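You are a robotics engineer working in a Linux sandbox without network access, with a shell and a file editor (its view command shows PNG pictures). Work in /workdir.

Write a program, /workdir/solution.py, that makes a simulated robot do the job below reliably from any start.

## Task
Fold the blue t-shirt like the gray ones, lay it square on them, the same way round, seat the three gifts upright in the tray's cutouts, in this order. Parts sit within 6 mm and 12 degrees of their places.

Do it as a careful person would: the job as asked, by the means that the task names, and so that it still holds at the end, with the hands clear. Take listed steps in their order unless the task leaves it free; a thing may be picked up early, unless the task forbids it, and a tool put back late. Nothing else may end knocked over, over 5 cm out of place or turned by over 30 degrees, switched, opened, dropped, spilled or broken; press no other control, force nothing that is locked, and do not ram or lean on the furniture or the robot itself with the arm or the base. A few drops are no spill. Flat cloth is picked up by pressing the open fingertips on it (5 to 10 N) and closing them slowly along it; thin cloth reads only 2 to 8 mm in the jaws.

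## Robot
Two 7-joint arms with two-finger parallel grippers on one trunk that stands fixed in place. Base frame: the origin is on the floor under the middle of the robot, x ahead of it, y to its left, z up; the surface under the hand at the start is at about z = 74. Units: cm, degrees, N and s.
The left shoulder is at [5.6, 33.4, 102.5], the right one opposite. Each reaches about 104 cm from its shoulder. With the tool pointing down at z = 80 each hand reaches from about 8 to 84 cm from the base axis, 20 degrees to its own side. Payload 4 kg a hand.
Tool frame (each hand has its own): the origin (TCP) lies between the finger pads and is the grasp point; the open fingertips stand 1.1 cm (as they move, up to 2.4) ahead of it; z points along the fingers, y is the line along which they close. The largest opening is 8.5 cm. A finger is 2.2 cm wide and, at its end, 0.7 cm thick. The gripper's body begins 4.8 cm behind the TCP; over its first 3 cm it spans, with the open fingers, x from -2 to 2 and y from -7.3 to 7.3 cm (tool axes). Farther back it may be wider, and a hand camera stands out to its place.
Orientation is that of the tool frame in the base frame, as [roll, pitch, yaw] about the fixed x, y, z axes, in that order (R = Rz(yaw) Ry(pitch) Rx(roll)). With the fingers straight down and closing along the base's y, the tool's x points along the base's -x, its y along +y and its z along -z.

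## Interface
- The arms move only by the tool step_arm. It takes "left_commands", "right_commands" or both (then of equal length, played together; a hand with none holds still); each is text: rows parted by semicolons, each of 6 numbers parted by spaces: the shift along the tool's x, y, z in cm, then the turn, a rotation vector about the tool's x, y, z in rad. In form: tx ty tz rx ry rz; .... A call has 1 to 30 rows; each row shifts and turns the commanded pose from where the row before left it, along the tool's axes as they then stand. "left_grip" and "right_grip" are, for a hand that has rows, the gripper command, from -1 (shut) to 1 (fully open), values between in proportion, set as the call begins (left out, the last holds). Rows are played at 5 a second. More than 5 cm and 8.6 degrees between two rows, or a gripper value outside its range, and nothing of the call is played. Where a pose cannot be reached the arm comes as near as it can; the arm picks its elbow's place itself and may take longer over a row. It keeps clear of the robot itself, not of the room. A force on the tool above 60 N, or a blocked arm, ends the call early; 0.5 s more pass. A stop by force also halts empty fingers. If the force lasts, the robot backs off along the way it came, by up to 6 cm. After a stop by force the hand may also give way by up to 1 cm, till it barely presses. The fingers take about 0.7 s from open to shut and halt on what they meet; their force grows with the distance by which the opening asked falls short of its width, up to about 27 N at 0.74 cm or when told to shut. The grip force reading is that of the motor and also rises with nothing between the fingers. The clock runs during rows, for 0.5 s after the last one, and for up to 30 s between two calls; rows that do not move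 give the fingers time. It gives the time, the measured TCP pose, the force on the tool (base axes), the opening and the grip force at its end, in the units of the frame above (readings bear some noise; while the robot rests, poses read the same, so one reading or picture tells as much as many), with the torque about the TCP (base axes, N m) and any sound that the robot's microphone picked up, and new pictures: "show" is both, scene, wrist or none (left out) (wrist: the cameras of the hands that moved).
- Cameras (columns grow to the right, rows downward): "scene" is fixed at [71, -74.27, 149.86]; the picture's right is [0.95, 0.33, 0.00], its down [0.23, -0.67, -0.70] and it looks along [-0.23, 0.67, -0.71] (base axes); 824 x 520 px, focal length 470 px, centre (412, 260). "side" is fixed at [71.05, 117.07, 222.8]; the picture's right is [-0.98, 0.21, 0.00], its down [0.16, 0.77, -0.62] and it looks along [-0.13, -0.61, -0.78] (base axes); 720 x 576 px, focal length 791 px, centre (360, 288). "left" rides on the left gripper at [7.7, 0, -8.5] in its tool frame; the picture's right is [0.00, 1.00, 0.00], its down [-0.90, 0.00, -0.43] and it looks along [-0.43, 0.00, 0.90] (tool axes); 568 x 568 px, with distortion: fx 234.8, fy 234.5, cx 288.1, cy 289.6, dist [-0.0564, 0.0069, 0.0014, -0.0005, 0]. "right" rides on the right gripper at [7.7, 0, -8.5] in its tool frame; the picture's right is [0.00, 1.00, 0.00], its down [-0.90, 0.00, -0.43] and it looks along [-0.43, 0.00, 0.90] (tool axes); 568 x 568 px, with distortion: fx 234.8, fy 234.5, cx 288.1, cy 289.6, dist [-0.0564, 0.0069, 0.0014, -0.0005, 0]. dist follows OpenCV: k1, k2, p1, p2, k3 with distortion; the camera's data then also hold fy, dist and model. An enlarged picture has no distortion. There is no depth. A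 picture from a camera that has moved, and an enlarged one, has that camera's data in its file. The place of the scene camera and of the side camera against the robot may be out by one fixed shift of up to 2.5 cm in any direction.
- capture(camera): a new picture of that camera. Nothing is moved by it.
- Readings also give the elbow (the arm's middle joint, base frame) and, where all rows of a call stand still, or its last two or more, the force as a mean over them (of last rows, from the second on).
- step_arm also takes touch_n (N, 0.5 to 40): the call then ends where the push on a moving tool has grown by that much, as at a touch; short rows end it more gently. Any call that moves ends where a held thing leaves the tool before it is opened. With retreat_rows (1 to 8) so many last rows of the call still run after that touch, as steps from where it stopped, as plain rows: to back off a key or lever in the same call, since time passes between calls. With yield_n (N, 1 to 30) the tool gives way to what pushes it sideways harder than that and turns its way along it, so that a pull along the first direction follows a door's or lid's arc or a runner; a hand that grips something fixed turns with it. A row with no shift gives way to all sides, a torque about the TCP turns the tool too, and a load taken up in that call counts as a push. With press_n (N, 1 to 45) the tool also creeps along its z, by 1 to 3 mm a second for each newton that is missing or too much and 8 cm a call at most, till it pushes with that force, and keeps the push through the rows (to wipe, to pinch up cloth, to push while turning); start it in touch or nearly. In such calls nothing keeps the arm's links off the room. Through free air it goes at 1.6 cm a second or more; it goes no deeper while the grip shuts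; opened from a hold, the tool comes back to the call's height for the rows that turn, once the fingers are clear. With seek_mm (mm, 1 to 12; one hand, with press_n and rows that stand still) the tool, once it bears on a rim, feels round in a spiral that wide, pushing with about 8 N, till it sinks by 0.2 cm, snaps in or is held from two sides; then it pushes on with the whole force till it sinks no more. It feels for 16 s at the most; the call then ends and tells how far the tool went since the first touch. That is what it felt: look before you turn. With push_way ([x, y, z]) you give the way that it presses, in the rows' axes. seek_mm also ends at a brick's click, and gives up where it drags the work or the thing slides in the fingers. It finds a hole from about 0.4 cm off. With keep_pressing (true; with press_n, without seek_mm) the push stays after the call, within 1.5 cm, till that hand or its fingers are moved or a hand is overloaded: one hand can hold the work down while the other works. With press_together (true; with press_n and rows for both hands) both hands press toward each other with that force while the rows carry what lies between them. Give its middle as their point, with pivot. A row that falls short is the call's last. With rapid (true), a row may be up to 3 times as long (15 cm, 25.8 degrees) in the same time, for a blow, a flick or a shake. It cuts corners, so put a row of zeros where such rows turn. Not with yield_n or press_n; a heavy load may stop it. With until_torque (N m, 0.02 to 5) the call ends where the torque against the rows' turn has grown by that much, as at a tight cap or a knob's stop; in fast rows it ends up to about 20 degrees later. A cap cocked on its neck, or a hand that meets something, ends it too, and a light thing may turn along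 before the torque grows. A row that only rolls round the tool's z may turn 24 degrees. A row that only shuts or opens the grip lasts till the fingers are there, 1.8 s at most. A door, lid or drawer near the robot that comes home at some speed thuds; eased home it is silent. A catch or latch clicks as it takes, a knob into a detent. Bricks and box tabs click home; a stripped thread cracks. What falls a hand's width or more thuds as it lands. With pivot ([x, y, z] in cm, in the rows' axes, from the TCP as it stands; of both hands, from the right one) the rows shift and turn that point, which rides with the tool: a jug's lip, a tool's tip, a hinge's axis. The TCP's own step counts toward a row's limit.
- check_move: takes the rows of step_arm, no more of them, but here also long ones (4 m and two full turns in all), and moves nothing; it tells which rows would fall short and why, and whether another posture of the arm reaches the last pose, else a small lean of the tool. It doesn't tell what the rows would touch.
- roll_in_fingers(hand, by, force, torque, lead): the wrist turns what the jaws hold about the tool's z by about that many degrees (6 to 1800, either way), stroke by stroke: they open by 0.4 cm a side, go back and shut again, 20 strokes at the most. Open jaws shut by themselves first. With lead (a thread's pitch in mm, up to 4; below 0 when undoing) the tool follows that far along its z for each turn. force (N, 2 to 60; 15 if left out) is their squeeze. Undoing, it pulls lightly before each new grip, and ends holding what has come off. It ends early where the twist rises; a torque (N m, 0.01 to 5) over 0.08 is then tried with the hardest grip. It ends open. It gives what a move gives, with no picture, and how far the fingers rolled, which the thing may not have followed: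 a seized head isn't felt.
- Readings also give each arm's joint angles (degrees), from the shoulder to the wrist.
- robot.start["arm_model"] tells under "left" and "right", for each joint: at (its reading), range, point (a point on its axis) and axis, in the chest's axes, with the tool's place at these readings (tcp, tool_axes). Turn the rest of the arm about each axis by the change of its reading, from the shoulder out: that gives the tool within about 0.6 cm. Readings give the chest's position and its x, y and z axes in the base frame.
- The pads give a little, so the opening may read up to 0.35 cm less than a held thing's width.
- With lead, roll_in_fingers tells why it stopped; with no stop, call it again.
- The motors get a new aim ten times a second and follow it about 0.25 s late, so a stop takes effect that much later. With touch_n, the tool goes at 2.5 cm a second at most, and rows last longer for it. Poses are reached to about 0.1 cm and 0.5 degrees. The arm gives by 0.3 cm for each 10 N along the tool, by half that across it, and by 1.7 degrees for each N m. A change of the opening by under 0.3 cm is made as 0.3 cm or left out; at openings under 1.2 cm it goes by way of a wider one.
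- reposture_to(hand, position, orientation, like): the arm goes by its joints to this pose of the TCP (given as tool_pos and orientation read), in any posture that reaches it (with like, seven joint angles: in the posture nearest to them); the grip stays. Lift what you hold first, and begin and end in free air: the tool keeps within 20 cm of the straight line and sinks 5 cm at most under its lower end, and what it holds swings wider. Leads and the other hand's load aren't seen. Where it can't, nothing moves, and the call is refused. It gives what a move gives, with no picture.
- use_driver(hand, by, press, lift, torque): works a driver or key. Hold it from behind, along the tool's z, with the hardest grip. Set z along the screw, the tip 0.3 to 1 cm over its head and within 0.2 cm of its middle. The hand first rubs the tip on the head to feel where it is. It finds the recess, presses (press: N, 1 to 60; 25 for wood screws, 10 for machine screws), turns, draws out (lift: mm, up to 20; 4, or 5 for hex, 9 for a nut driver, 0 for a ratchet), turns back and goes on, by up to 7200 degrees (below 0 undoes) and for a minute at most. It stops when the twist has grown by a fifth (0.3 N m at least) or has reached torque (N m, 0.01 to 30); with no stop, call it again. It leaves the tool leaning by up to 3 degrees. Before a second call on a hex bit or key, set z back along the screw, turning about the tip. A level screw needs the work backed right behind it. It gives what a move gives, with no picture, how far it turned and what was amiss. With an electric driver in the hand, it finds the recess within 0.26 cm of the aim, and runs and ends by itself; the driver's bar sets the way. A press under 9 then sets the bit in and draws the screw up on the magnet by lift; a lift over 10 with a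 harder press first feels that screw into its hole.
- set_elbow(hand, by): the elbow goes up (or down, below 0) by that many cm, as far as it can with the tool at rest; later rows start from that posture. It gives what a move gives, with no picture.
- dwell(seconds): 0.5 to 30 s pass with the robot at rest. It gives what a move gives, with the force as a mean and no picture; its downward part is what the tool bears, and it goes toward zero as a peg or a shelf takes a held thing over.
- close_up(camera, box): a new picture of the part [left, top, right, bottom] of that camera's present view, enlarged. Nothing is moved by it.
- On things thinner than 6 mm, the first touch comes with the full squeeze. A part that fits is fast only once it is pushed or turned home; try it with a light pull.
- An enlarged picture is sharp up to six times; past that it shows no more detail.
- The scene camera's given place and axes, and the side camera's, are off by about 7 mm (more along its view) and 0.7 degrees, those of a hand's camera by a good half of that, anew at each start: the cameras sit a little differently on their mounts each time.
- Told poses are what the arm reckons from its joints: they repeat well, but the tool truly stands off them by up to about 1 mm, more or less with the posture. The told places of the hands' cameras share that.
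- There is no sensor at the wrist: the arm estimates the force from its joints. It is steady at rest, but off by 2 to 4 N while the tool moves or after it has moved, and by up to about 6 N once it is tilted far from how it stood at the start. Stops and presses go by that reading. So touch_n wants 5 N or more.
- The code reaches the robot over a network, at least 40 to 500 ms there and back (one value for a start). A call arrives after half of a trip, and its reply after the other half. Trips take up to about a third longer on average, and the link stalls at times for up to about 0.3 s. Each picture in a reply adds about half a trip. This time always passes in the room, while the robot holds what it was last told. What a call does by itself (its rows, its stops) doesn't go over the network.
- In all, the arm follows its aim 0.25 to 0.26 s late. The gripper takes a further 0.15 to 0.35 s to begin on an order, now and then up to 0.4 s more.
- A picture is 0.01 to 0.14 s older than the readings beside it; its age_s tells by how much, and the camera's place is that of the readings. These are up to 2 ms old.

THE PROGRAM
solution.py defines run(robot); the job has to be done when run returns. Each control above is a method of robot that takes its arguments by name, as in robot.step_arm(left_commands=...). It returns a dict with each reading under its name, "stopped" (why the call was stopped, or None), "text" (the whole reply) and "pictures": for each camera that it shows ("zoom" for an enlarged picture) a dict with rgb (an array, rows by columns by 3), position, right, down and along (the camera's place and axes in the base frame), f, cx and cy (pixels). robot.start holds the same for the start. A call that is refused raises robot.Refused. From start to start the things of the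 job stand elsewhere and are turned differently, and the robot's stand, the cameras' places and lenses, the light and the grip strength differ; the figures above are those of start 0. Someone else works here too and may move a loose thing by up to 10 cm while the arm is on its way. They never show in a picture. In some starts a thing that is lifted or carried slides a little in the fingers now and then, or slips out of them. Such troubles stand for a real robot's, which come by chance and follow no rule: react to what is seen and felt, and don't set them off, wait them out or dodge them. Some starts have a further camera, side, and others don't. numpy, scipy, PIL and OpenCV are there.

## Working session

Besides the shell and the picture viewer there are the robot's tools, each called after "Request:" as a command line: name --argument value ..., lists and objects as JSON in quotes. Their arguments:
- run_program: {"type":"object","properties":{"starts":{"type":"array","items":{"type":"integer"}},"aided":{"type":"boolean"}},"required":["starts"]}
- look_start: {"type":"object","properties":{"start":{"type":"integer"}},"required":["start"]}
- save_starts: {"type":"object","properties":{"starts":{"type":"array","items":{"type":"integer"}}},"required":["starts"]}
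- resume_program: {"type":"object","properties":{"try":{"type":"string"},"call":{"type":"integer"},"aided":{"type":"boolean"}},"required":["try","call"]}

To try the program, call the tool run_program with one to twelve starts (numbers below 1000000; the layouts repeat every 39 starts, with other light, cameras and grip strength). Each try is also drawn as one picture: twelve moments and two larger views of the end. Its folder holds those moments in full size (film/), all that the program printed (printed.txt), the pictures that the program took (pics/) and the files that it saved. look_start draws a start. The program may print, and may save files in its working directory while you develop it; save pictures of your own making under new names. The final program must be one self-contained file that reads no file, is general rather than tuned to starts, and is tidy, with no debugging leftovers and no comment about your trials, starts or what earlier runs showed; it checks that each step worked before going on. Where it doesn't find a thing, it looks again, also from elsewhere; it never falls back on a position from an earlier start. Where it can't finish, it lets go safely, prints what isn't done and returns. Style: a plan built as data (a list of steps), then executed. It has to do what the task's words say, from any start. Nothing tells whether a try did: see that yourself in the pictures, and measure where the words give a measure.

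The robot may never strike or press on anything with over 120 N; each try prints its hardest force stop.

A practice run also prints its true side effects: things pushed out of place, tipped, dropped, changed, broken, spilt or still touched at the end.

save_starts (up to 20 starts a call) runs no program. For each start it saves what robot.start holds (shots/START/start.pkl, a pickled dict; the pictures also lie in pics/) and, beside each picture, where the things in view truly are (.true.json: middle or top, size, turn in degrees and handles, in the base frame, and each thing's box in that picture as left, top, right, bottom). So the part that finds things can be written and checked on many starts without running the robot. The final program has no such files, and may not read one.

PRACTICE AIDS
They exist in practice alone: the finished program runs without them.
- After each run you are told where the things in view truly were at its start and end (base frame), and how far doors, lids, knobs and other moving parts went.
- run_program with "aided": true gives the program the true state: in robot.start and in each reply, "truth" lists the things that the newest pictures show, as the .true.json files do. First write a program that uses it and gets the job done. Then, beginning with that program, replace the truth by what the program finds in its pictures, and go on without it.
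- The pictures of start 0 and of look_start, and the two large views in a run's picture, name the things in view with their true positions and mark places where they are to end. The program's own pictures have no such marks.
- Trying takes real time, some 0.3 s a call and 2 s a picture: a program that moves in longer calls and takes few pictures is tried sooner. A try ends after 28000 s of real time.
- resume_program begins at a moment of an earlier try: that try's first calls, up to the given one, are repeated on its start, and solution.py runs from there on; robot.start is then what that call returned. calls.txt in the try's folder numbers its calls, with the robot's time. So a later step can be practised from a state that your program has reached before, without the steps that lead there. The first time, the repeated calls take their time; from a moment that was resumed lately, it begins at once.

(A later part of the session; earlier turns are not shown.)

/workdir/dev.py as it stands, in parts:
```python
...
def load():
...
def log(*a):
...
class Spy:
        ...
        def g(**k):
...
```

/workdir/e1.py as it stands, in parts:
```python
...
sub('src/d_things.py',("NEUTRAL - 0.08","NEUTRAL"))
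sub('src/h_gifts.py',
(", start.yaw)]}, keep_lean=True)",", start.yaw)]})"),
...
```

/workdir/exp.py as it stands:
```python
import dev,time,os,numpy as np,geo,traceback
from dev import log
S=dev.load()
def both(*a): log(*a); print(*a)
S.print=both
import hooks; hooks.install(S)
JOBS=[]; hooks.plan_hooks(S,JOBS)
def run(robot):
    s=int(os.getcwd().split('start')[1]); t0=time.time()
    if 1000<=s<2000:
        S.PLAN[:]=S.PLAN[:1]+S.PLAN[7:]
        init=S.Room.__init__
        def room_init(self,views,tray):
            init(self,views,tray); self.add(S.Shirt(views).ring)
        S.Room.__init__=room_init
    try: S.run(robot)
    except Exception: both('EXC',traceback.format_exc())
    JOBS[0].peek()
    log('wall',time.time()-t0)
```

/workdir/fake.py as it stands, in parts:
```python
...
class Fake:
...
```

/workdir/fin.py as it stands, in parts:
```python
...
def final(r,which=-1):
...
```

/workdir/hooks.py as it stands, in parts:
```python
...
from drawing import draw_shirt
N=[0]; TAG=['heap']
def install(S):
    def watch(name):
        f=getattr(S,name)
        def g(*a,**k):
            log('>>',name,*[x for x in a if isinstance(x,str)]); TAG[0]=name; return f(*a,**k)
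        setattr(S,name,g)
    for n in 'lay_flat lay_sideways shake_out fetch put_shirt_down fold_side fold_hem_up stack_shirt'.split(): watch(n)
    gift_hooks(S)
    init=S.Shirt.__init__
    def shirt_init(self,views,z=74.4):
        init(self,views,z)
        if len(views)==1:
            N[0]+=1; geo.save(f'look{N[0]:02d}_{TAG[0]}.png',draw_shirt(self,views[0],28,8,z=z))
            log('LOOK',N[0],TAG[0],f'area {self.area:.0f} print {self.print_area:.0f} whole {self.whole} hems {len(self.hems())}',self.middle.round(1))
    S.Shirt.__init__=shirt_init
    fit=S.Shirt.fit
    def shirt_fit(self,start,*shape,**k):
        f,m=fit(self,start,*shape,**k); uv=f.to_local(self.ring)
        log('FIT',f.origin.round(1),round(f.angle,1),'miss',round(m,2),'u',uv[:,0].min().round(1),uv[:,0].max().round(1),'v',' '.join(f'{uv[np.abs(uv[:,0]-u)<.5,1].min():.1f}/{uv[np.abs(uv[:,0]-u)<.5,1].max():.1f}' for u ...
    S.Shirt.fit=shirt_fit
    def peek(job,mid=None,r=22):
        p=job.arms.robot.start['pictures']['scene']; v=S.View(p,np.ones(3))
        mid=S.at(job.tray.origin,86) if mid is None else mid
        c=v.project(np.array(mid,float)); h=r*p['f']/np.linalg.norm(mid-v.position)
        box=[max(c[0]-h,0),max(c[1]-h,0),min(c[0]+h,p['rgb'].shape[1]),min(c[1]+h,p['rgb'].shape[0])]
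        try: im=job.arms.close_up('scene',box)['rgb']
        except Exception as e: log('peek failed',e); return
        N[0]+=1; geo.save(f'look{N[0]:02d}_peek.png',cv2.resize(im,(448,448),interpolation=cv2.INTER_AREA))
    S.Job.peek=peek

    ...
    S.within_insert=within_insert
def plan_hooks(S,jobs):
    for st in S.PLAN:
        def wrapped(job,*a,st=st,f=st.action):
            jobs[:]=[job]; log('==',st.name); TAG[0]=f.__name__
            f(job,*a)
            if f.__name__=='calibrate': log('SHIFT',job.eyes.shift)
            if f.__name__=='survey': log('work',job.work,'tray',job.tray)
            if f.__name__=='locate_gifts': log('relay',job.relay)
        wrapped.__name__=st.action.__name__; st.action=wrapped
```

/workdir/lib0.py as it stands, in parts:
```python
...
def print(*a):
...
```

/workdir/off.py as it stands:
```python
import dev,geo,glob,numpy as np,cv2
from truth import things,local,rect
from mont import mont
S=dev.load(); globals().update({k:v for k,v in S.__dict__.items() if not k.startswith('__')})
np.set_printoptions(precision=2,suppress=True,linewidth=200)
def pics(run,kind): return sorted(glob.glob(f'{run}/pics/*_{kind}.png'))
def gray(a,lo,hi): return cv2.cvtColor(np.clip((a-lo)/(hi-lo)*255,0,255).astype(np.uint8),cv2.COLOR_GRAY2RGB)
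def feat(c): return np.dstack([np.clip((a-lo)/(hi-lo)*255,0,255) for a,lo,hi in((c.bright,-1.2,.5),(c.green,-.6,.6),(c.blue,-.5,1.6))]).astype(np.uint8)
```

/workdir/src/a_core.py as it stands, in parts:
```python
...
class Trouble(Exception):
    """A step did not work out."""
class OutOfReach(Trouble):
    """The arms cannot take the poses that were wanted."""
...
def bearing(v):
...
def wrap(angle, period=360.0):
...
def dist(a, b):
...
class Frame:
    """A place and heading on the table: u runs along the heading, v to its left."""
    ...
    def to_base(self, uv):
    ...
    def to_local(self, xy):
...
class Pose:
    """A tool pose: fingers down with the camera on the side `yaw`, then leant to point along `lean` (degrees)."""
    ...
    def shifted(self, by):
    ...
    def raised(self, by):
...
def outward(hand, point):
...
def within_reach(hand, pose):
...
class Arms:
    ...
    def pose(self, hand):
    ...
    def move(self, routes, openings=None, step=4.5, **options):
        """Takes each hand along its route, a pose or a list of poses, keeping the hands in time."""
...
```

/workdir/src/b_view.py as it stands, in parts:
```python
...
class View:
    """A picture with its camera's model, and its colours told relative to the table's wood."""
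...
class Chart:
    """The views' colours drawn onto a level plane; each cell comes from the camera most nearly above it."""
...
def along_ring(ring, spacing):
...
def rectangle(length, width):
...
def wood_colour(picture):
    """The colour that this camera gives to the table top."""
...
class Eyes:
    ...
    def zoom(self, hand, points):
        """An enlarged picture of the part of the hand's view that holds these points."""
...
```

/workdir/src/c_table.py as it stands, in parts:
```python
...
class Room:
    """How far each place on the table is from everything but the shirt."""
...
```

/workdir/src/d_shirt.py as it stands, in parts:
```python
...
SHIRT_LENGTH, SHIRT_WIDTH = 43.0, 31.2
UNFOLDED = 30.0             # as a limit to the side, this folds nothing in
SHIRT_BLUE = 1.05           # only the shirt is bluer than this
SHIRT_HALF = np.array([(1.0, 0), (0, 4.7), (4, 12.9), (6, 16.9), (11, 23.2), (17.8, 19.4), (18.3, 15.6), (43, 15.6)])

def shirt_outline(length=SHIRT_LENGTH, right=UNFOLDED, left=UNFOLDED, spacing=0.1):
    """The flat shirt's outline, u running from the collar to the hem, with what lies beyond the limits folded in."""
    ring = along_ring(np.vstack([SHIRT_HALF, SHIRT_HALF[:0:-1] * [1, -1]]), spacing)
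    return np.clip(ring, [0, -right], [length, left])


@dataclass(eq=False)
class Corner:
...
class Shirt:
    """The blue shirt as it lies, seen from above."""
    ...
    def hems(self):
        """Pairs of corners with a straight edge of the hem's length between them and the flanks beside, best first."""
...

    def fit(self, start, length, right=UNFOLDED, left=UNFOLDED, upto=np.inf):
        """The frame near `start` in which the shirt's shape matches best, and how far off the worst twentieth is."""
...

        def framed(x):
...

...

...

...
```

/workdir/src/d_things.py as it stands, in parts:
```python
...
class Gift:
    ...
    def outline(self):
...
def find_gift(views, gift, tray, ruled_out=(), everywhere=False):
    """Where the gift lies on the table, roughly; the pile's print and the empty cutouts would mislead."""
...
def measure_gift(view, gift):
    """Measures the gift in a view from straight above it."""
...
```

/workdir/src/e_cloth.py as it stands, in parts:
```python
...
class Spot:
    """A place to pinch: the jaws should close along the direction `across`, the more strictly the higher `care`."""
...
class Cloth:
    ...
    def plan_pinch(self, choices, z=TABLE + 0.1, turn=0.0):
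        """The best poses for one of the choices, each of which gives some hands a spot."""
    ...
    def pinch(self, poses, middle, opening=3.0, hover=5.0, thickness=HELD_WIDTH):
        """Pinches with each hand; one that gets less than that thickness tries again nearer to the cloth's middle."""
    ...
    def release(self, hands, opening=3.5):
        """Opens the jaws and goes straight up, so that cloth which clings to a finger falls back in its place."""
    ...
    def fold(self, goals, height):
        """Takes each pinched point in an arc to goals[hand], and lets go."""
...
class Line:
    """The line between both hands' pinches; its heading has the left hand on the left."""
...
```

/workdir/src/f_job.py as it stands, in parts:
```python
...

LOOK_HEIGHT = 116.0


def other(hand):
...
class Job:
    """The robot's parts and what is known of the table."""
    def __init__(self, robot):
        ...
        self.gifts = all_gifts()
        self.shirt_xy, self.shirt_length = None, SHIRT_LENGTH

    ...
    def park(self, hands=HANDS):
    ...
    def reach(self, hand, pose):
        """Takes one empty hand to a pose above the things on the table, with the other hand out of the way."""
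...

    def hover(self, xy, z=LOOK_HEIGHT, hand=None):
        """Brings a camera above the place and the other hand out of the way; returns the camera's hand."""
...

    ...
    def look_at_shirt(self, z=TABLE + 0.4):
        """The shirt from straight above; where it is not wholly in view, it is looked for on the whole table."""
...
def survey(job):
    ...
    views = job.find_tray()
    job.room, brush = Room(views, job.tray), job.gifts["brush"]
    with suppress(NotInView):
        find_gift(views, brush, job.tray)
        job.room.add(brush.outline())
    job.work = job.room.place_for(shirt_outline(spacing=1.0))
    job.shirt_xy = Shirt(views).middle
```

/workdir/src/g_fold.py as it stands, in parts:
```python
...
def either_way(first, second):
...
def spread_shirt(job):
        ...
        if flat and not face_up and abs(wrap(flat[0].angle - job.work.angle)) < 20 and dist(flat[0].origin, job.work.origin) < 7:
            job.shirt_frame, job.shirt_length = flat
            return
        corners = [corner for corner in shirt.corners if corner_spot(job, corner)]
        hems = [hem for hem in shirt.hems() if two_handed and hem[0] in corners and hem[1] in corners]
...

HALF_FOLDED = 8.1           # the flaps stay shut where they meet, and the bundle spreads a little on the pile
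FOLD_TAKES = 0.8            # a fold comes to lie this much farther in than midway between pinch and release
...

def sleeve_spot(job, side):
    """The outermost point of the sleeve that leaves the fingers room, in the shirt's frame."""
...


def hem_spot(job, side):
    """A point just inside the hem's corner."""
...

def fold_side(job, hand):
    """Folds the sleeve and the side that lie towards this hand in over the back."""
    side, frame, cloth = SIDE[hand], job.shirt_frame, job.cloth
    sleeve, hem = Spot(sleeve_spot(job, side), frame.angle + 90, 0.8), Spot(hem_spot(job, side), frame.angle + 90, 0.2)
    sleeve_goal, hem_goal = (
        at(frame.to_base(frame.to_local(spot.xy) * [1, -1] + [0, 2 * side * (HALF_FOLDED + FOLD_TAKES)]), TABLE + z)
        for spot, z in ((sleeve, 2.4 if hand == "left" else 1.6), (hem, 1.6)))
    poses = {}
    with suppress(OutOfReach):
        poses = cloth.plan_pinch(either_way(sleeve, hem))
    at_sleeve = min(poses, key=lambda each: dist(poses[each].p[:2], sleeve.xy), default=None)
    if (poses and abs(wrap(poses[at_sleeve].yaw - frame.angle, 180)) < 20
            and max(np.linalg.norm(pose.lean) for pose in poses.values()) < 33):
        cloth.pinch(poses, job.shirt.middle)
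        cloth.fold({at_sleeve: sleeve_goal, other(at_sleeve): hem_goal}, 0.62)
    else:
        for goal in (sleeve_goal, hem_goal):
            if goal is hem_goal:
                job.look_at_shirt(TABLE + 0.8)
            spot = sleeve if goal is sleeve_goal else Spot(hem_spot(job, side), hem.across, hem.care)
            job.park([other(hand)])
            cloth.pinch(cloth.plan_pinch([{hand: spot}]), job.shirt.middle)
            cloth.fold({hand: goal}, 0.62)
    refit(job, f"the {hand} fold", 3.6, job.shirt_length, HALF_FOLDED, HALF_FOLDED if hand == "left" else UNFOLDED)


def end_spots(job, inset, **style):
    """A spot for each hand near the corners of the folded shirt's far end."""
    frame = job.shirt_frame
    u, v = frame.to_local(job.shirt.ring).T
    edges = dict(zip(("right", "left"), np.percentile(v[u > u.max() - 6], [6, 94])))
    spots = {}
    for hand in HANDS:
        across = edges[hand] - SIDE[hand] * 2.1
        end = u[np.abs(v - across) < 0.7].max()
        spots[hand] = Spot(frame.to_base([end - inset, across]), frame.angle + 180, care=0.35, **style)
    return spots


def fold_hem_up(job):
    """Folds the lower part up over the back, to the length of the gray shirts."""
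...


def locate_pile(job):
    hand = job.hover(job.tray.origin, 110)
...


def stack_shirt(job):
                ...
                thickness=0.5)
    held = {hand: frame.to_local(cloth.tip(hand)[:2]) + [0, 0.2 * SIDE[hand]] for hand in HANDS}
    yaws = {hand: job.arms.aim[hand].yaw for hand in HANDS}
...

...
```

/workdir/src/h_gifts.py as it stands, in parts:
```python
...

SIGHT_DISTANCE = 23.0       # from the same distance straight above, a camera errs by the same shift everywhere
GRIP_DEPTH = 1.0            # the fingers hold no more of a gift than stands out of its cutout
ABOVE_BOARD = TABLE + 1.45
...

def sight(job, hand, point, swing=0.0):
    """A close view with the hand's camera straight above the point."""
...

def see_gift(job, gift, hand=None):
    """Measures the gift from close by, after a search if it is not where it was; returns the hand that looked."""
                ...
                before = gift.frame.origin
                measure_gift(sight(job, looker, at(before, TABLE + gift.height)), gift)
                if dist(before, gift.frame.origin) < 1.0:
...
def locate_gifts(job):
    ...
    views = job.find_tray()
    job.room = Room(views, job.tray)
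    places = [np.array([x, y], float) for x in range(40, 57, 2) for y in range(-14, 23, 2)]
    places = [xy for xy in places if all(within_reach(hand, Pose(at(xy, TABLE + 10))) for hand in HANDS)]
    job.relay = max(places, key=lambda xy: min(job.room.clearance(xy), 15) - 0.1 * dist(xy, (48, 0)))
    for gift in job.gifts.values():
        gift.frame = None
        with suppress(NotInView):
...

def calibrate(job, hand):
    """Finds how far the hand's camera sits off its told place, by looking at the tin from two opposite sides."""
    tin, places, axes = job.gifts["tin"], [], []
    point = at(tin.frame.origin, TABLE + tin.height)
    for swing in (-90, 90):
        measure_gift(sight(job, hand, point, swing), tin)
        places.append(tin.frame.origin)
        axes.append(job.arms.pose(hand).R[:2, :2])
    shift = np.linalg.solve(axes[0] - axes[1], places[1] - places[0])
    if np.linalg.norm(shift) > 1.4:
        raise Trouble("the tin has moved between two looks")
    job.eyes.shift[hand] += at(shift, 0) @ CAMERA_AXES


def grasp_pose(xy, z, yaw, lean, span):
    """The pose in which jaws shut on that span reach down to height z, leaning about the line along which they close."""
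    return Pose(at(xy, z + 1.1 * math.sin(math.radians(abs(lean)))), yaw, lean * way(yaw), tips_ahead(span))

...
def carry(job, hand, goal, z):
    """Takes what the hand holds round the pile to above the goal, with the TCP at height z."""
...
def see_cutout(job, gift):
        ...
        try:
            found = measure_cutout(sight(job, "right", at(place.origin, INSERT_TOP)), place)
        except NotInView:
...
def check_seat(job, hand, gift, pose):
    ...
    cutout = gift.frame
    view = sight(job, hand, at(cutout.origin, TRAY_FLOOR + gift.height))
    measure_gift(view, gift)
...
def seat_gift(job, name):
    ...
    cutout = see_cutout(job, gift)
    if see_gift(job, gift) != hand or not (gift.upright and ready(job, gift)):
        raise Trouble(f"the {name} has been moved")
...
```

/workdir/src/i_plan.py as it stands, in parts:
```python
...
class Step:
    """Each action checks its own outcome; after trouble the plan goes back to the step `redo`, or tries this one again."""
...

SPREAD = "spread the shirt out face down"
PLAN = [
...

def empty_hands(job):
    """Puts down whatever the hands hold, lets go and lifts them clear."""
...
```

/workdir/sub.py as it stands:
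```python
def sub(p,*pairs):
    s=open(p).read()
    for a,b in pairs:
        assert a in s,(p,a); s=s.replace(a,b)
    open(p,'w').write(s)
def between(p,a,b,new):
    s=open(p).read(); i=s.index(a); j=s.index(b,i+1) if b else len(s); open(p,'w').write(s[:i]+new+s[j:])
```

```bash
cd /workdir; cat > e2.py <<'E'
from sub import *
# ---- shirt measures
between('src/d_shirt.py','    def fit(self, start',None,'''    def fit(self, start, length):
        """The frame near `start` in which the flat shirt's body matches best, and how far off the worst twentieth is."""
        tree = cKDTree(shirt_outline(length))
        u, v = start.to_local(self.ring).T
        body = self.ring[(u > 21) | (np.abs(v) < 11)]

        def framed(x):
            return Frame(start.origin + x[:2], start.angle + x[2])

        def misses(x):
            return tree.query(framed(x).to_local(body))[0]

        best = optimize.minimize(lambda x: np.log1p((misses(x) / 0.7) ** 2).mean(), np.zeros(3), method="Nelder-Mead",
                                 options={"initial_simplex": np.vstack([np.zeros(3), np.diag([1.5, 1.5, 4.0])]),
                                          "xatol": 0.03, "fatol": 1e-3}).x
        return framed(best), float(np.percentile(misses(best), 95))

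    def flat(self, allowed):
        """The frame from the collar's middle to the hem's, and the length, if the shirt lies spread out; else None."""
        for _, _, hem in self.hems():
            length = hem.to_local(self.ring)[:, 0].max()
            frame, _ = self.fit(Frame(hem.to_base([length, 0]), wrap(hem.angle + 180)), length)
            frame, miss = self.fit(frame, length)
            u, v = frame.to_local(self.ring).T
            shoulders = min(v[u < 16].max(), -v[u < 16].min())
            if length > SHIRT_LENGTH - 4 and miss < allowed and shoulders > SHIRT_WIDTH / 2 - 0.5:
                neck = frame.to_base([0, self.neck(frame)])
                return Frame(neck, bearing(frame.to_base([length, 0]) - neck)), length
        return None

    def neck(self, frame):
        """How far the middle between the collar's two points lies to the left of the frame's axis."""
        u, v = frame.to_local(self.ring).T
        points = [np.argmin(np.where(side * v > 1.5, u + 0.15 * np.abs(v), np.inf)) for side in (1, -1)]
        return float(v[points].mean())

    def sides(self, frame, start, end):
        """Where the outline lies to the right and to the left, at each cm from start to end along the frame."""
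        u, v = frame.to_local(self.ring).T
        near = np.abs(u - np.arange(start, end)[:, None]) < 0.5
        return np.where(near, v, UNFOLDED).min(1), np.where(near, v, -UNFOLDED).max(1)

    def squared(self, frame, start, end):
        """The frame at the collar that runs midway between the sides from start to end, the length and the width."""
        right, left = self.sides(frame, start, end)
        slope, offset = np.polyfit(np.arange(start, end), (left + right) / 2, 1)
        axis = Frame(frame.to_base([0, offset]), frame.angle + bearing([1, slope]))
        u, v = axis.to_local(self.ring).T
        far = np.median(u[(u > u.mean()) & (np.abs(v) <= np.percentile(np.abs(v), 30))])
        return Frame(axis.to_base([u.min(), 0]), axis.angle), far - u.min(), float(np.median(left - right))
''')
between('src/d_shirt.py','def shirt_outline','@dataclass','''def shirt_outline(length=SHIRT_LENGTH, spacing=0.1):
    """The flat shirt's outline, u running from the collar to the hem."""
    return np.minimum(along_ring(np.vstack([SHIRT_HALF, SHIRT_HALF[:0:-1] * [1, -1]]), spacing), [length, np.inf])


''')
sub('src/d_shirt.py',('UNFOLDED = 30.0             # as a limit to the side, this folds nothing in\n',''),
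    ('np.where(near, v, UNFOLDED).min(1), np.where(near, v, -UNFOLDED).max(1)','np.where(near, v, SHIRT_WIDTH).min(1), np.where(near, v, -SHIRT_WIDTH).max(1)'))
# ---- folding
between('src/g_fold.py','HALF_FOLDED = 8.1','def sleeve_spot','''HALF_FOLDED = 8.5           # the flaps stay shut where they meet, and the bundle spreads a little on the pile
FOLD_TAKES = 0.7            # a fold comes to lie this much farther in than midway between pinch and release
EDGE_FALLS = 3.7            # the edge that stands in the jaws falls over by this much when it is let go


def expect(job, what, measured, wanted, allowed):
    """Checks a measure of the folded shirt; each time that it had to be spread out anew allows a little more."""
    off = np.max(np.abs(np.subtract(measured, wanted)))
    if off > allowed + 0.3 * (job.spreads - 1):
        raise Trouble(f"{what} is off by {off:.1f} cm")


''')
between('src/g_fold.py','def fold_side','def end_spots','''def fold_side(job, hand):
    """Folds the sleeve and the side that lie towards this hand in over the back."""
    side, frame, cloth = SIDE[hand], job.shirt_frame, job.cloth
    sleeve, hem = Spot(sleeve_spot(job, side), frame.angle + 90, 0.8), Spot(hem_spot(job, side), frame.angle + 90, 0.2)
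    tucked = np.interp(side * frame.to_local(sleeve.xy)[1], (19.5, 21.0), (0.4, 0.0))
    sleeve_goal, hem_goal = (
        at(frame.to_base(frame.to_local(spot.xy) * [1, -1] + [0, 2 * side * (HALF_FOLDED + takes)]), TABLE + z)
        for spot, takes, z in ((sleeve, FOLD_TAKES + tucked, 2.4 if hand == "left" else 1.6), (hem, FOLD_TAKES, 1.6)))
    poses = {}
    with suppress(OutOfReach):
        poses = cloth.plan_pinch(either_way(sleeve, hem))
    at_sleeve = min(poses, key=lambda each: dist(poses[each].p[:2], sleeve.xy), default=None)
    if (poses and abs(wrap(poses[at_sleeve].yaw - frame.angle, 180)) < 20
            and max(np.linalg.norm(pose.lean) for pose in poses.values()) < 33):
        cloth.pinch(poses, job.shirt.middle)
        cloth.fold({at_sleeve: sleeve_goal, other(at_sleeve): hem_goal}, 0.62)
    else:
        for goal in (sleeve_goal, hem_goal):
            if goal is hem_goal:
                job.look_at_shirt(TABLE + 0.8)
            spot = sleeve if goal is sleeve_goal else Spot(hem_spot(job, side), hem.across, hem.care)
            job.park([other(hand)])
            cloth.pinch(cloth.plan_pinch([{hand: spot}]), job.shirt.middle)
            cloth.fold({hand: goal}, 0.62)
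    edge = job.look_at_shirt(TABLE + 0.8).sides(frame, 6, job.shirt_length - 4)[hand == "left"]
    expect(job, f"the {hand} fold", edge[:18], side * HALF_FOLDED, 2.0)
    expect(job, f"the {hand} fold's lower end", edge[18:], side * HALF_FOLDED, 3.2)


def check_strip(job):
    """Checks the width between both folds, and that the collar lies midway."""
    job.shirt_frame, _, width = job.shirt.squared(job.shirt_frame, 5, 24)
    expect(job, "the width", width, 2 * HALF_FOLDED + 0.3, 1.7)
    expect(job, "the collar", job.shirt.neck(job.shirt_frame), 0.0, 1.5)


''')
between('src/g_fold.py','def fold_hem_up','def locate_pile','''def sticking_out(uv, length, width):
    """How far the points reach beyond a rectangle of that size round the origin."""
    return max(np.max(np.abs(uv) - [length / 2, width / 2]), 0.0)


def fold_hem_up(job):
    """Folds the lower part up over the back, to the length of the gray shirts."""
    frame, cloth = job.shirt_frame, job.cloth
    cloth.pinch(cloth.plan_pinch([end_spots(job, 1.4)]), job.shirt.middle, 4.0, thickness=0.2)
    held = {hand: frame.to_local(cloth.tip(hand)[:2]) for hand in HANDS}
    astray = np.mean([v for _, v in held.values()])
    cloth.fold({hand: at(frame.to_base([2 * (PILE_SIZE[0] + 1.3) - u, v - astray]), TABLE + 2.8)
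                for hand, (u, v) in held.items()}, 0.72)
    shirt = job.look_at_shirt(TABLE + 1.6)
    job.shirt_frame, job.shirt_length, width = shirt.squared(frame, 6, 19)
    uv = job.shirt_frame.to_local(shirt.ring) - [job.shirt_length / 2, 0]
    expect(job, "the folded size", (job.shirt_length, width), np.subtract(PILE_SIZE, (0, 0.6)), 1.9)
    expect(job, "a loose end", sticking_out(uv, job.shirt_length, width), 0.0, 1.4)


''')
between('src/g_fold.py','    held = {hand: frame.to_local(cloth.tip(hand)[:2]) + [0, 0.2',None,'''    u = np.mean([frame.to_local(cloth.tip(hand)[:2])[0] for hand in HANDS])
    held = {hand: (frame.to_local(cloth.tip(hand)[:2])[1] + 0.2 * SIDE[hand], job.arms.aim[hand].yaw) for hand in HANDS}
    clear = PILE_TOP + 4.0
    cloth.carry({hand: [(at(frame.to_base([u * along, v]), z + u * up), yaw)
                        for along, up, z in ((0.9, 0.3, TABLE + 1), (0.55, 0.8, TABLE + 2), (0.4, 1, clear))]
                 for hand, (v, yaw) in held.items()}, step=3.5)
    collar, drag = u + EDGE_FALLS - job.shirt_length / 2, 2.0
    Line(cloth).carry([at(pile.to_base([collar + drag, 0]), clear + u)], frame.angle + turn, step=3.5)
    cloth.carry({hand: [(at(pile.to_base([collar + drag * up - u * along, v]), PILE_TOP + 1.6 + u * up), yaw + turn)
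                        for along, up in ((0, 1), (0.35, 0.72), (0.7, 0.36), (0.9, 0.12), (1, 0))]
                 for hand, (v, yaw) in held.items()}, step=2.5)
    cloth.release(HANDS, 5.0)
    job.shirt_xy = pile.origin


def check_stack(job):
    """Checks that the shirt lies face up, with its edges over those of the pile and its collar in the middle."""
    shirt, pile = job.look_at_shirt(PILE_TOP + 1.2), job.pile
    if shirt.print_area < 5:
        raise Trouble("the shirt does not lie face up")
    frame, length, width = shirt.squared(Frame(pile.to_base([PILE_SIZE[0] / 2, 0]), pile.angle + 180), 6, 19)
    corners = pile.to_local(frame.to_base(rectangle(length, width) + [length / 2, 0]))
    expect(job, "the shirt's size", (length, width), PILE_SIZE, 2.5)
    expect(job, "a corner", corners, -rectangle(*PILE_SIZE), 2.5)
    expect(job, "a loose end", sticking_out(frame.to_local(shirt.ring) - [length / 2, 0], length, width), 0.0, 1.5)
    expect(job, "the collar", shirt.neck(frame), 0.0, 2.0)
''')
sub('src/g_fold.py',('''            job.shirt_frame, job.shirt_length = flat
''','''            job.shirt_frame, job.shirt_length = flat
            job.spreads += 1
'''))
sub('src/f_job.py',('self.shirt_xy, self.shirt_length = None, SHIRT_LENGTH','self.shirt_xy, self.shirt_length, self.spreads = None, SHIRT_LENGTH, 0'),
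('''    job.room, brush = Room(views, job.tray), job.gifts["brush"]
    with suppress(NotInView):
        find_gift(views, brush, job.tray)
        job.room.add(brush.outline())
''','''    job.room = Room(views, job.tray)
    for gift in job.gifts.values():
        with suppress(NotInView):
            find_gift(views, gift, job.tray)
            job.room.add(gift.outline())
'''))
# ---- calibration
between('src/h_gifts.py','def calibrate','def grasp_pose','')
between('src/h_gifts.py','def sight','def see_gift','')
sub('src/h_gifts.py',('SIGHT_DISTANCE = 23.0       # from the same distance straight above, a camera errs by the same shift everywhere\n',''),
    ('measure_gift(sight(job, looker, at(before, TABLE + gift.height)), gift)','measure_gift(job.sight(looker, at(before, TABLE + gift.height)), gift)'),
    ('sight(job, "right", at(place','job.sight("right", at(place'),('view = sight(job, hand, at(cutout','view = job.sight(hand, at(cutout'),
    ('if see_gift(job, gift) != hand or','if see_gift(job, gift, hand) != hand or'))
sub('src/f_job.py',('LOOK_HEIGHT = 116.0\n','LOOK_HEIGHT = 116.0\nSIGHT_DISTANCE = 23.0       # from the same distance straight above, a camera errs by the same shift everywhere\n'),
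('''    def hover(self''','''    def sight(self, hand, point, swing=0.0):
        """A close view with the hand's camera straight above the point."""
        heading = outward(hand, point)
        poses = [Pose(point + [0, 0, SIGHT_DISTANCE], heading + swing, lean * way(heading)) for lean in range(0, 31, 3)]
        poses = [pose.shifted(-pose.R @ CAMERA_PLACE) for pose in poses]
        poses = [pose for pose in poses if within_reach(hand, pose)]
        if not poses:
            raise OutOfReach("a place is out of the camera's reach")
        self.reach(hand, poses[0])
        return self.eyes.zoom(hand, [point + at(8 * way(angle), 0) for angle in range(0, 360, 30)])

    def hover(self'''))
open('src/f_job.py','a').write('''

def calibrate(job, hand):
    """Finds how far the hand's camera sits off its told place, from two opposite views of a gift or of the pile."""
    marks = [at(gift.frame.origin, TABLE + gift.height + 0.5) for gift in job.gifts.values() if gift.frame]
    point = min(marks + [at(job.tray.to_base(PILE_MIDDLE), PILE_TOP)], key=lambda mark: dist(mark[:2], (45, 33 * SIDE[hand])))
    layers, axes = [], []
    for swing, half in ((-90, 7.0), (90, 4.5)):
        chart = Chart([job.sight(hand, point, swing)], point[2], point[:2] - half, point[:2] + half, 20)
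        layers.append(np.dstack([chart.bright, chart.blue, chart.green]))
        axes.append(job.arms.pose(hand).R[:2, :2])
    _, likeness, _, cell = cv2.minMaxLoc(cv2.matchTemplate(*layers, cv2.TM_CCOEFF_NORMED))
    shift = np.linalg.solve(axes[0] - axes[1], 2.5 - np.array(cell[::-1]) / 20)
    if likeness < 0.7 or np.linalg.norm(shift) > 1.2:
        raise Trouble("the two views do not match")
    job.eyes.shift[hand] += at(shift, 0) @ CAMERA_AXES
''')
between('src/i_plan.py','SPREAD = ','def empty_hands','''SURVEY, SPREAD = "look over the table", "spread the shirt out face down"
PLAN = [
    Step(SURVEY, survey),
    Step("calibrate the left camera", calibrate, ("left",), SURVEY),
    Step("calibrate the right camera", calibrate, ("right",), SURVEY),
    Step(SPREAD, spread_shirt, tries=2),
    Step("fold the shirt's right side in", fold_side, ("right",), SPREAD),
    Step("fold the shirt's left side in", fold_side, ("left",), SPREAD),
    Step("check the shirt's width", check_strip, (), SPREAD),
    Step("fold the shirt's hem up", fold_hem_up, (), SPREAD),
    Step("lay the shirt on the pile", stack_shirt, (), SPREAD),
    Step("check that the shirt lies square", check_stack, (), SPREAD),
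    Step("find the gifts", locate_gifts),
    Step("bring the tin", bring_gift, ("tin",), tries=6),
    Step("seat the tin", seat_gift, ("tin",), "bring the tin", 6),
    Step("bring the purse", bring_gift, ("purse",), tries=6),
    Step("seat the purse", seat_gift, ("purse",), "bring the purse", 6),
    Step("bring the brush", bring_gift, ("brush",), tries=6),
    Step("stand the brush up", stand_brush_up, (), "bring the brush"),
    Step("seat the brush", seat_gift, ("brush",), "bring the brush", 6),
    Step("take the hands away", Job.park),
]


''')
E
python3 e2.py; cat > t12.py <<'E'
"""offline: new measures on run 016's pictures"""
import re,sys
from off import *
import fin
for r in sorted(glob.glob(sys.argv[1])):
    txt=open(r+'/log.txt').read(); W={}; SH={}
    for h in HANDS:
        W[h]=wood_colour(geo.load(r+'/pics/'+re.search(r"capture .*'"+h+r"'.* pic (\S+)",txt)[1]))
        SH[h]=np.array(re.findall("'"+h+r"': array\(\[(.*?)\]\)",txt)[-1].split(','),float)
    def last(name,z):
        sec=[x for x in re.split(r'^== ',txt,flags=re.M) if x.startswith(name)][-1]
        m=re.findall(r"close_up .*'camera': '(left|right)'.* pic (\S+)",sec)[-1]
        return Shirt([View(geo.load(r+'/pics/'+m[1]),W[m[0]],SH[m[0]])],z)
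    a=last('spread',74.4); f,L=a.flat(9); o=f'{r[-4:]} L {L:.1f} neck {a.neck(f):.1f}'
    for h in ('right','left'):
        b=last("fold the shirt's "+h,74.8); e=b.sides(f,6,L-4)[h=='left']*SIDE[h]; o+=f' | {h[0]} {e[:18].min():.1f}..{e[:18].max():.1f} {e[18:].min():.1f}..{e[18:].max():.1f}'
    f,l,w=b.squared(f,5,24); o+=f' | strip {l:.1f} {w:.1f} neck {b.neck(f):.1f}'
    c=last("fold the shirt's hem",75.6); g,l,w=c.squared(f,6,19); o+=f' | bundle {l:.1f} {w:.1f} turn {g.angle-f.angle:.1f} out {sticking_out(g.to_local(c.ring)-[l/2,0],l,w):.1f}'
    v,d,pile,uv,tips,fp=fin.final(r); g,l,w=d.squared(Frame(pile.to_base([11.45,0]),pile.angle+180),6,19)
    cs=pile.to_local(g.to_base(rectangle(l,w)+[l/2,0]))
    print(o,f'| pile {l:.1f} {w:.1f} corner {np.abs(cs+rectangle(*PILE_SIZE)).max():.1f} out {sticking_out(g.to_local(d.ring)-[l/2,0],l,w):.1f} neck {d.neck(g):.1f}')
E
python3 t12.py 'runs/016*'
```

```text
2030 L 42.8 neck -0.1 | r 6.9..8.7 8.5..8.9 | l 8.1..9.1 6.0..8.0 | strip 42.5 16.7 neck 1.4 | bundle 21.7 16.4 turn -3.8 out 0.5 | pile 21.8 17.2 corner 1.7 out 0.6 neck -1.3
2032 L 41.9 neck -0.0 | r 8.2..8.4 7.7..8.3 | l 8.3..9.0 7.7..8.9 | strip 42.4 17.0 neck -0.4 | bundle 21.6 17.0 turn 2.9 out 0.2 | pile 21.0 18.0 corner 1.4 out 0.5 neck 0.8
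2034 L 42.7 neck 0.0 | r 6.8..7.0 6.6..7.0 | l 9.4..9.7 8.5..9.5 | strip 42.4 16.1 neck -1.7 | bundle 20.4 16.4 turn -0.5 out 0.2 | pile 22.2 16.9 corner 4.0 out 0.8 neck -1.1
2037 L 42.7 neck 0.0 | r 8.4..9.6 8.7..8.8 | l 6.2..6.9 6.7..8.1 | strip 42.5 15.2 neck -0.7 | bundle 20.5 16.0 turn 1.0 out 0.2 | pile 21.2 16.6 corner 1.5 out 0.6 neck 0.9
2040 L 40.7 neck 0.0 | r 8.2..8.6 8.0..8.3 | l 8.2..8.5 7.6..8.5 | strip 42.4 16.5 neck -0.2 | bundle 20.5 16.5 turn 1.2 out 0.2 | pile 22.4 17.3 corner 2.3 out 0.5 neck -0.2
2042 L 41.7 neck 0.0 | r 6.1..6.9 7.0..7.2 | l 10.0..10.7 9.0..10.0 | strip 42.3 16.8 neck -2.4 | bundle 21.4 16.8 turn -1.5 out 0.5 | pile 20.8 17.6 corner 2.6 out 0.4 neck -0.3
```

```bash
cd /workdir; cat > e2.py <<'E'
from sub import *
between('src/d_shirt.py','    def neck(self','    def sides','''    def neck(self, frame):
        """How far the notch between the collar's two points lies to the left of the frame's axis."""
        u, v = frame.to_local(self.ring).T
        middles = np.arange(-4.0, 4.05, 0.1)
        tops = [np.where(np.abs(v - middles[:, None] - aside) < 0.3, u, 6.0).min(1) for aside in (-4.9, -2, 2, 4.9)]
        return float(middles[ndimage.gaussian_filter1d([-1, 1, 1, -1] @ np.array(tops), 3).argmax()])

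''')
E
python3 e2.py; python3 t12.py 'runs/016*'
```

```text
2030 L 42.8 neck 0.0 | r 7.0..8.7 8.5..9.0 | l 8.0..9.0 6.0..7.9 | strip 42.5 16.7 neck -0.7 | bundle 21.7 16.4 turn -3.8 out 0.6 | pile 21.8 17.2 corner 1.7 out 0.6 neck 0.6
2032 L 41.9 neck 0.0 | r 8.2..8.5 7.7..8.3 | l 8.2..8.9 7.7..8.8 | strip 42.4 17.0 neck -0.4 | bundle 21.6 17.0 turn 2.9 out 0.2 | pile 21.0 18.0 corner 1.4 out 0.5 neck 0.7
2034 L 42.7 neck 0.0 | r 6.9..7.1 6.6..7.1 | l 9.3..9.6 8.5..9.5 | strip 42.4 16.1 neck -1.6 | bundle 20.4 16.4 turn -0.5 out 0.2 | pile 22.2 16.9 corner 4.0 out 0.8 neck 1.0
2037 L 42.7 neck 0.0 | r 8.5..9.7 8.7..8.8 | l 6.1..6.8 6.6..8.1 | strip 42.5 15.2 neck 2.0 | bundle 20.5 16.0 turn 1.0 out 0.2 | pile 21.2 16.6 corner 1.5 out 0.6 neck -1.3
2040 L 40.7 neck 0.0 | r 8.3..8.7 8.0..8.3 | l 8.1..8.4 7.5..8.5 | strip 42.4 16.5 neck -0.2 | bundle 20.5 16.5 turn 1.2 out 0.2 | pile 22.4 17.3 corner 2.3 out 0.5 neck -0.3
2042 L 41.7 neck 0.0 | r 6.1..6.9 7.0..7.2 | l 10.0..10.7 9.0..10.0 | strip 42.3 16.8 neck -2.5 | bundle 21.4 16.8 turn -1.5 out 0.5 | pile 20.8 17.6 corner 2.6 out 0.4 neck 2.9
```

```bash
cd /workdir; cat > e2.py <<'E'
from sub import *
between('hooks.py','    fit=S.Shirt.fit','    def peek','''    ex=S.expect
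    def expect(job,what,m,w,allowed):
        d=np.subtract(m,w); log('EXPECT',what,'off',np.round(d,1).ravel().tolist() if d.size<9 else f'{d.min():.1f}..{d.max():.1f}','allowed',allowed)
        ex(job,what,m,w,allowed+LOOSE[0])
    S.expect=expect
''')
sub('hooks.py',("N=[0]; TAG","LOOSE=[0]; N=[0]; TAG"),
("            f(job,*a)\n","            try: f(job,*a)\n            finally:\n                if f.__name__=='check_stack': job.peek(r=17); truth(job)\n"),
("def plan_hooks","""def truth(job):
    T=job.arms.robot.truth
    for n in('blue t-shirt','folded gray t-shirt'):
        if n in T: log('TRUTH',{k:v for k,v in T[n].items() if k!='box'})
def plan_hooks"""))
open('exp.py','w').write('''import dev,time,os,numpy as np,geo,traceback
from dev import log
S=dev.load()
def both(*a): log(*a); print(*a)
S.print=both
import hooks; hooks.install(S)
JOBS=[]; hooks.plan_hooks(S,JOBS)
def pats(job):
    arms,pile=job.arms,job.pile
    def spots(u,v): return {h:S.Spot(pile.to_base([u,v*S.SIDE[h]]),pile.angle+180,care=.35) for h in S.HANDS}
    def hover(poses,opening):
        routes=arms.routes({h:[(p.raised(8).p,p.yaw)] for h,p in poses.items()})
        arms.go({h:routes[h][:-1]+[p.raised(8),p.raised(5)] for h,p in poses.items()},{h:opening for h in poses})
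    log('== pat')
    poses=job.cloth.plan_pinch([spots(-8.8,6.5)],S.PILE_TOP+1.0); hover(poses,2.5)
    arms.move(poses,step=.5,touch_n=9); job.cloth.release(S.HANDS,2.5)
    job.look_at_shirt(S.PILE_TOP+1.2); job.peek(r=17); hooks.truth(job)
def run(robot):
    s=int(os.getcwd().split('start')[1]); t0=time.time(); cut=[x.name for x in S.PLAN].index('find the gifts')
    if 1000<=s<2000:
        S.PLAN[:]=S.PLAN[:3]+S.PLAN[cut:]
        init=S.Room.__init__
        def room_init(self,views,tray):
            init(self,views,tray); self.add(S.Shirt(views).ring)
        S.Room.__init__=room_init
    if 3000<=s<4000: S.PLAN[:]=S.PLAN[:cut]
    if 3000<=s<3500: hooks.LOOSE[0]=2.0
    try:
        S.run(robot)
        if 3000<=s<3500: pats(JOBS[0])
    except Exception: both('EXC',traceback.format_exc())
    if s<3000 or s>=4000: JOBS[0].peek()
    log('wall',time.time()-t0)
''')
E
python3 e2.py; python3 -c "import exp"; cat fake.py | head -50
```

```text
"""kinematic stand-in to catch code errors offline"""
import pickle,numpy as np,geo,glob
from scipy.spatial.transform import Rotation as Rot
class Fake:
    class Refused(Exception): pass
    def __init__(s,start,zooms=(),wide=None):
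        s.start=pickle.load(open(f'/workdir/shots/{start}/start.pkl','rb')); s.r=dict(s.start); s.r['text']=''; s.r['stopped']=None; s.zooms=list(zooms); s.wide=wide; s.rows=0
    def step_arm(s,**k):
        r=dict(s.r)
        for h in('left','right'):
            if h+'_commands' in k:
                p=np.array(r[h+'_tool_pos'],float); R=Rot.from_euler('xyz',r[h+'_orientation'],degrees=True).as_matrix()
                rows=k[h+'_commands'].split(';')
                for row in rows:
                    x=np.array(row.split(),float); assert np.linalg.norm(x[:3])<=5 and np.degrees(np.linalg.norm(x[3:]))<=8.6,row
                    p=p+R@x[:3]; R=R@Rot.from_rotvec(x[3:]).as_matrix()
                r[h+'_tool_pos']=p.round(2).tolist(); r[h+'_orientation']=Rot.from_matrix(R).as_euler('xyz',degrees=True).round(1).tolist()
                if h+'_grip' in k: r[h+'_gripper_width']=max(.3,(k[h+'_grip']+1)*4.25)
        s.rows+=len(rows); s.r=r; return r
    def reposture_to(s,hand,position,orientation,like):
        s.r={**s.r,hand+'_tool_pos':position,hand+'_orientation':orientation}; return s.r
    def capture(s,camera): return {'pictures':{camera:geo.load(s.wide[camera])}}
    def close_up(s,camera,box): return {'pictures':{'zoom':geo.load(s.zooms.pop(0))}}
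```

```bash
cd /workdir; cat > t13.py <<'E'
import re,sys,os
os.makedirs('/tmp/f',exist_ok=True)
import exp; from exp import S
import fake,glob
r='/workdir/runs/016_start2030'; txt=open(r+'/log.txt').read(); os.chdir('/tmp/f'); open('log.txt','w')
def pics(name): 
    sec=[x for x in re.split(r'^== ',txt,flags=re.M) if x.startswith(name)][-1]
    return [r+'/pics/'+m for m in re.findall(r"close_up .*'camera': '(?:left|right)'.* pic (\S+)",sec)]
wide={h:r+'/pics/'+re.search(r"capture .*'"+h+r"'.* pic (\S+)",txt)[1] for h in S.HANDS}
z=pics('calibrate the left')+pics('calibrate the right')+pics('spread')[-1:]+pics("fold the shirt's right")+pics("fold the shirt's left")+pics("fold the shirt's hem")+pics('lay the')+pics('square')*2
f=fake.Fake(2,z,wide); f.truth={}
S.Job.peek=lambda *a,**k:None
S.PLAN[:]=[p for p in S.PLAN[:10] if 'calib' not in p.name]; f.zooms=z[4:]
import hooks; hooks.LOOSE[0]=2
S.run(f); exp.pats(exp.JOBS[0]); print(open('log.txt').read())
E
python3 t13.py 2>&1 | cut -c1-200; cat > t14.py <<'E'
"""registration calibration on run 016's tin pictures"""
import re
from off import *
for r in sorted(glob.glob('runs/016*')):
  txt=open(r+'/log.txt').read()
  for h in HANDS:
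    sec=[x for x in re.split(r'^== ',txt,flags=re.M) if x.startswith('calibrate the '+h)][-1]
    w=wood_colour(geo.load(r+'/pics/'+re.search(r"capture .*'"+h+r"'.* pic (\S+)",txt)[1]))
    vs=[View(geo.load(r+'/pics/'+m),w) for m in re.findall(r"close_up .* pic (\S+)",sec)]
    p=vs[0].position[:2]; L=[]; A=[]
    for v,half in zip(vs,(7,4.5)):
        c=Chart([v],76.6,p-half,p+half,20); L.append(np.dstack([c.bright,c.blue,c.green])); A.append((v.axes@CAMERA_AXES.T)[:2,:2])
    _,lk,_,cell=cv2.minMaxLoc(cv2.matchTemplate(*L,cv2.TM_CCOEFF_NORMED))
    print(r[-4:],h,round(lk,2),at(np.linalg.solve(A[0]-A[1],2.5-np.array(cell[::-1])/20),0)@CAMERA_AXES,np.array(re.findall("'"+h+r"': array\(\[(.*?)\]\)",txt)[-1].split(','),float),c.seen.mean())
E
python3 t14.py
```

```text
The shirt lies folded on the pile and the three gifts are seated.
== look over the table
work Frame(origin=array([28.5,  4. ]), angle=0) tray Frame(origin=array([ 51., -37.]), angle=-9)
== spread the shirt out face down
LOOK 1 spread_shirt area 1365 print 0 whole True hems 1 [50.4  3.7]
== fold the shirt's right side in
LOOK 2 fold_side area 1085 print 0 whole True hems 0 [50.6  6.9]
EXPECT the right fold off -0.2..1.6 allowed 2.0
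EXPECT the right fold's lower end off -0.5..0.0 allowed 3.2
== fold the shirt's left side in
LOOK 3 fold_side area 666 print 0 whole True hems 0 [50.1  2.2]
EXPECT the left fold off -0.4..0.6 allowed 2.0
EXPECT the left fold's lower end off -2.5..-0.6 allowed 3.2
== check the shirt's width
EXPECT the width off [-0.6] allowed 1.7
EXPECT the collar off [-0.7] allowed 1.5
== fold the shirt's hem up
LOOK 4 fold_hem_up area 336 print 0 whole True hems 0 [39.9  4.4]
EXPECT the folded size off [-1.1, -1.9] allowed 1.9
EXPECT a loose end off [0.5] allowed 1.4
== lay the shirt on the pile
== check that the shirt lies square
LOOK 5 check_stack area 353 print 18 whole True hems 0 [ 44.1 -35.4]
EXPECT the shirt's size off [-1.0, -1.7] allowed 2.5
EXPECT a corner off [-0.5, 0.9, -1.6, 1.4, -1.9, -0.3, -0.9, -0.8] allowed 2.5
EXPECT a loose end off [0.6] allowed 1.5
EXPECT the collar off [0.6] allowed 2.0
The shirt lies folded on the pile and the three gifts are seated.
== pat
LOOK 6 check_stack area 353 print 18 whole True hems 0 [ 44.1 -35.4]

2030 left 0.98 [ 0.23 -0.23 -0.11] [ 0.23 -0.22 -0.11] 1.0
2030 right 0.97 [0.19 0.08 0.04] [0.18 0.09 0.04] 1.0
2032 left 0.98 [-0.04 -0.02 -0.01] [-0.04 -0.02 -0.01] 1.0
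2032 right 0.96 [-0.   -0.1  -0.05] [-0.   -0.09 -0.05] 1.0
2034 left 0.97 [0.43 0.13 0.06] [0.44 0.15 0.07] 1.0
2034 right 0.97 [ 0.01 -0.16 -0.08] [ 0.01 -0.15 -0.07] 1.0
2037 left 0.95 [-0.32 -0.29 -0.14] [-0.31 -0.3  -0.14] 1.0
2037 right 0.98 [-0.11  0.12  0.06] [-0.11  0.13  0.06] 1.0
2040 left 0.98 [0.21 0.27 0.13] [0.22 0.27 0.13] 1.0
2040 right 0.97 [-0.11  0.21  0.1 ] [-0.12  0.22  0.11] 1.0
2042 left 0.99 [0.43 0.01 0.  ] [0.43 0.02 0.01] 1.0
2042 right 0.98 [ 0.17 -0.14 -0.07] [ 0.17 -0.13 -0.06] 1.0
```

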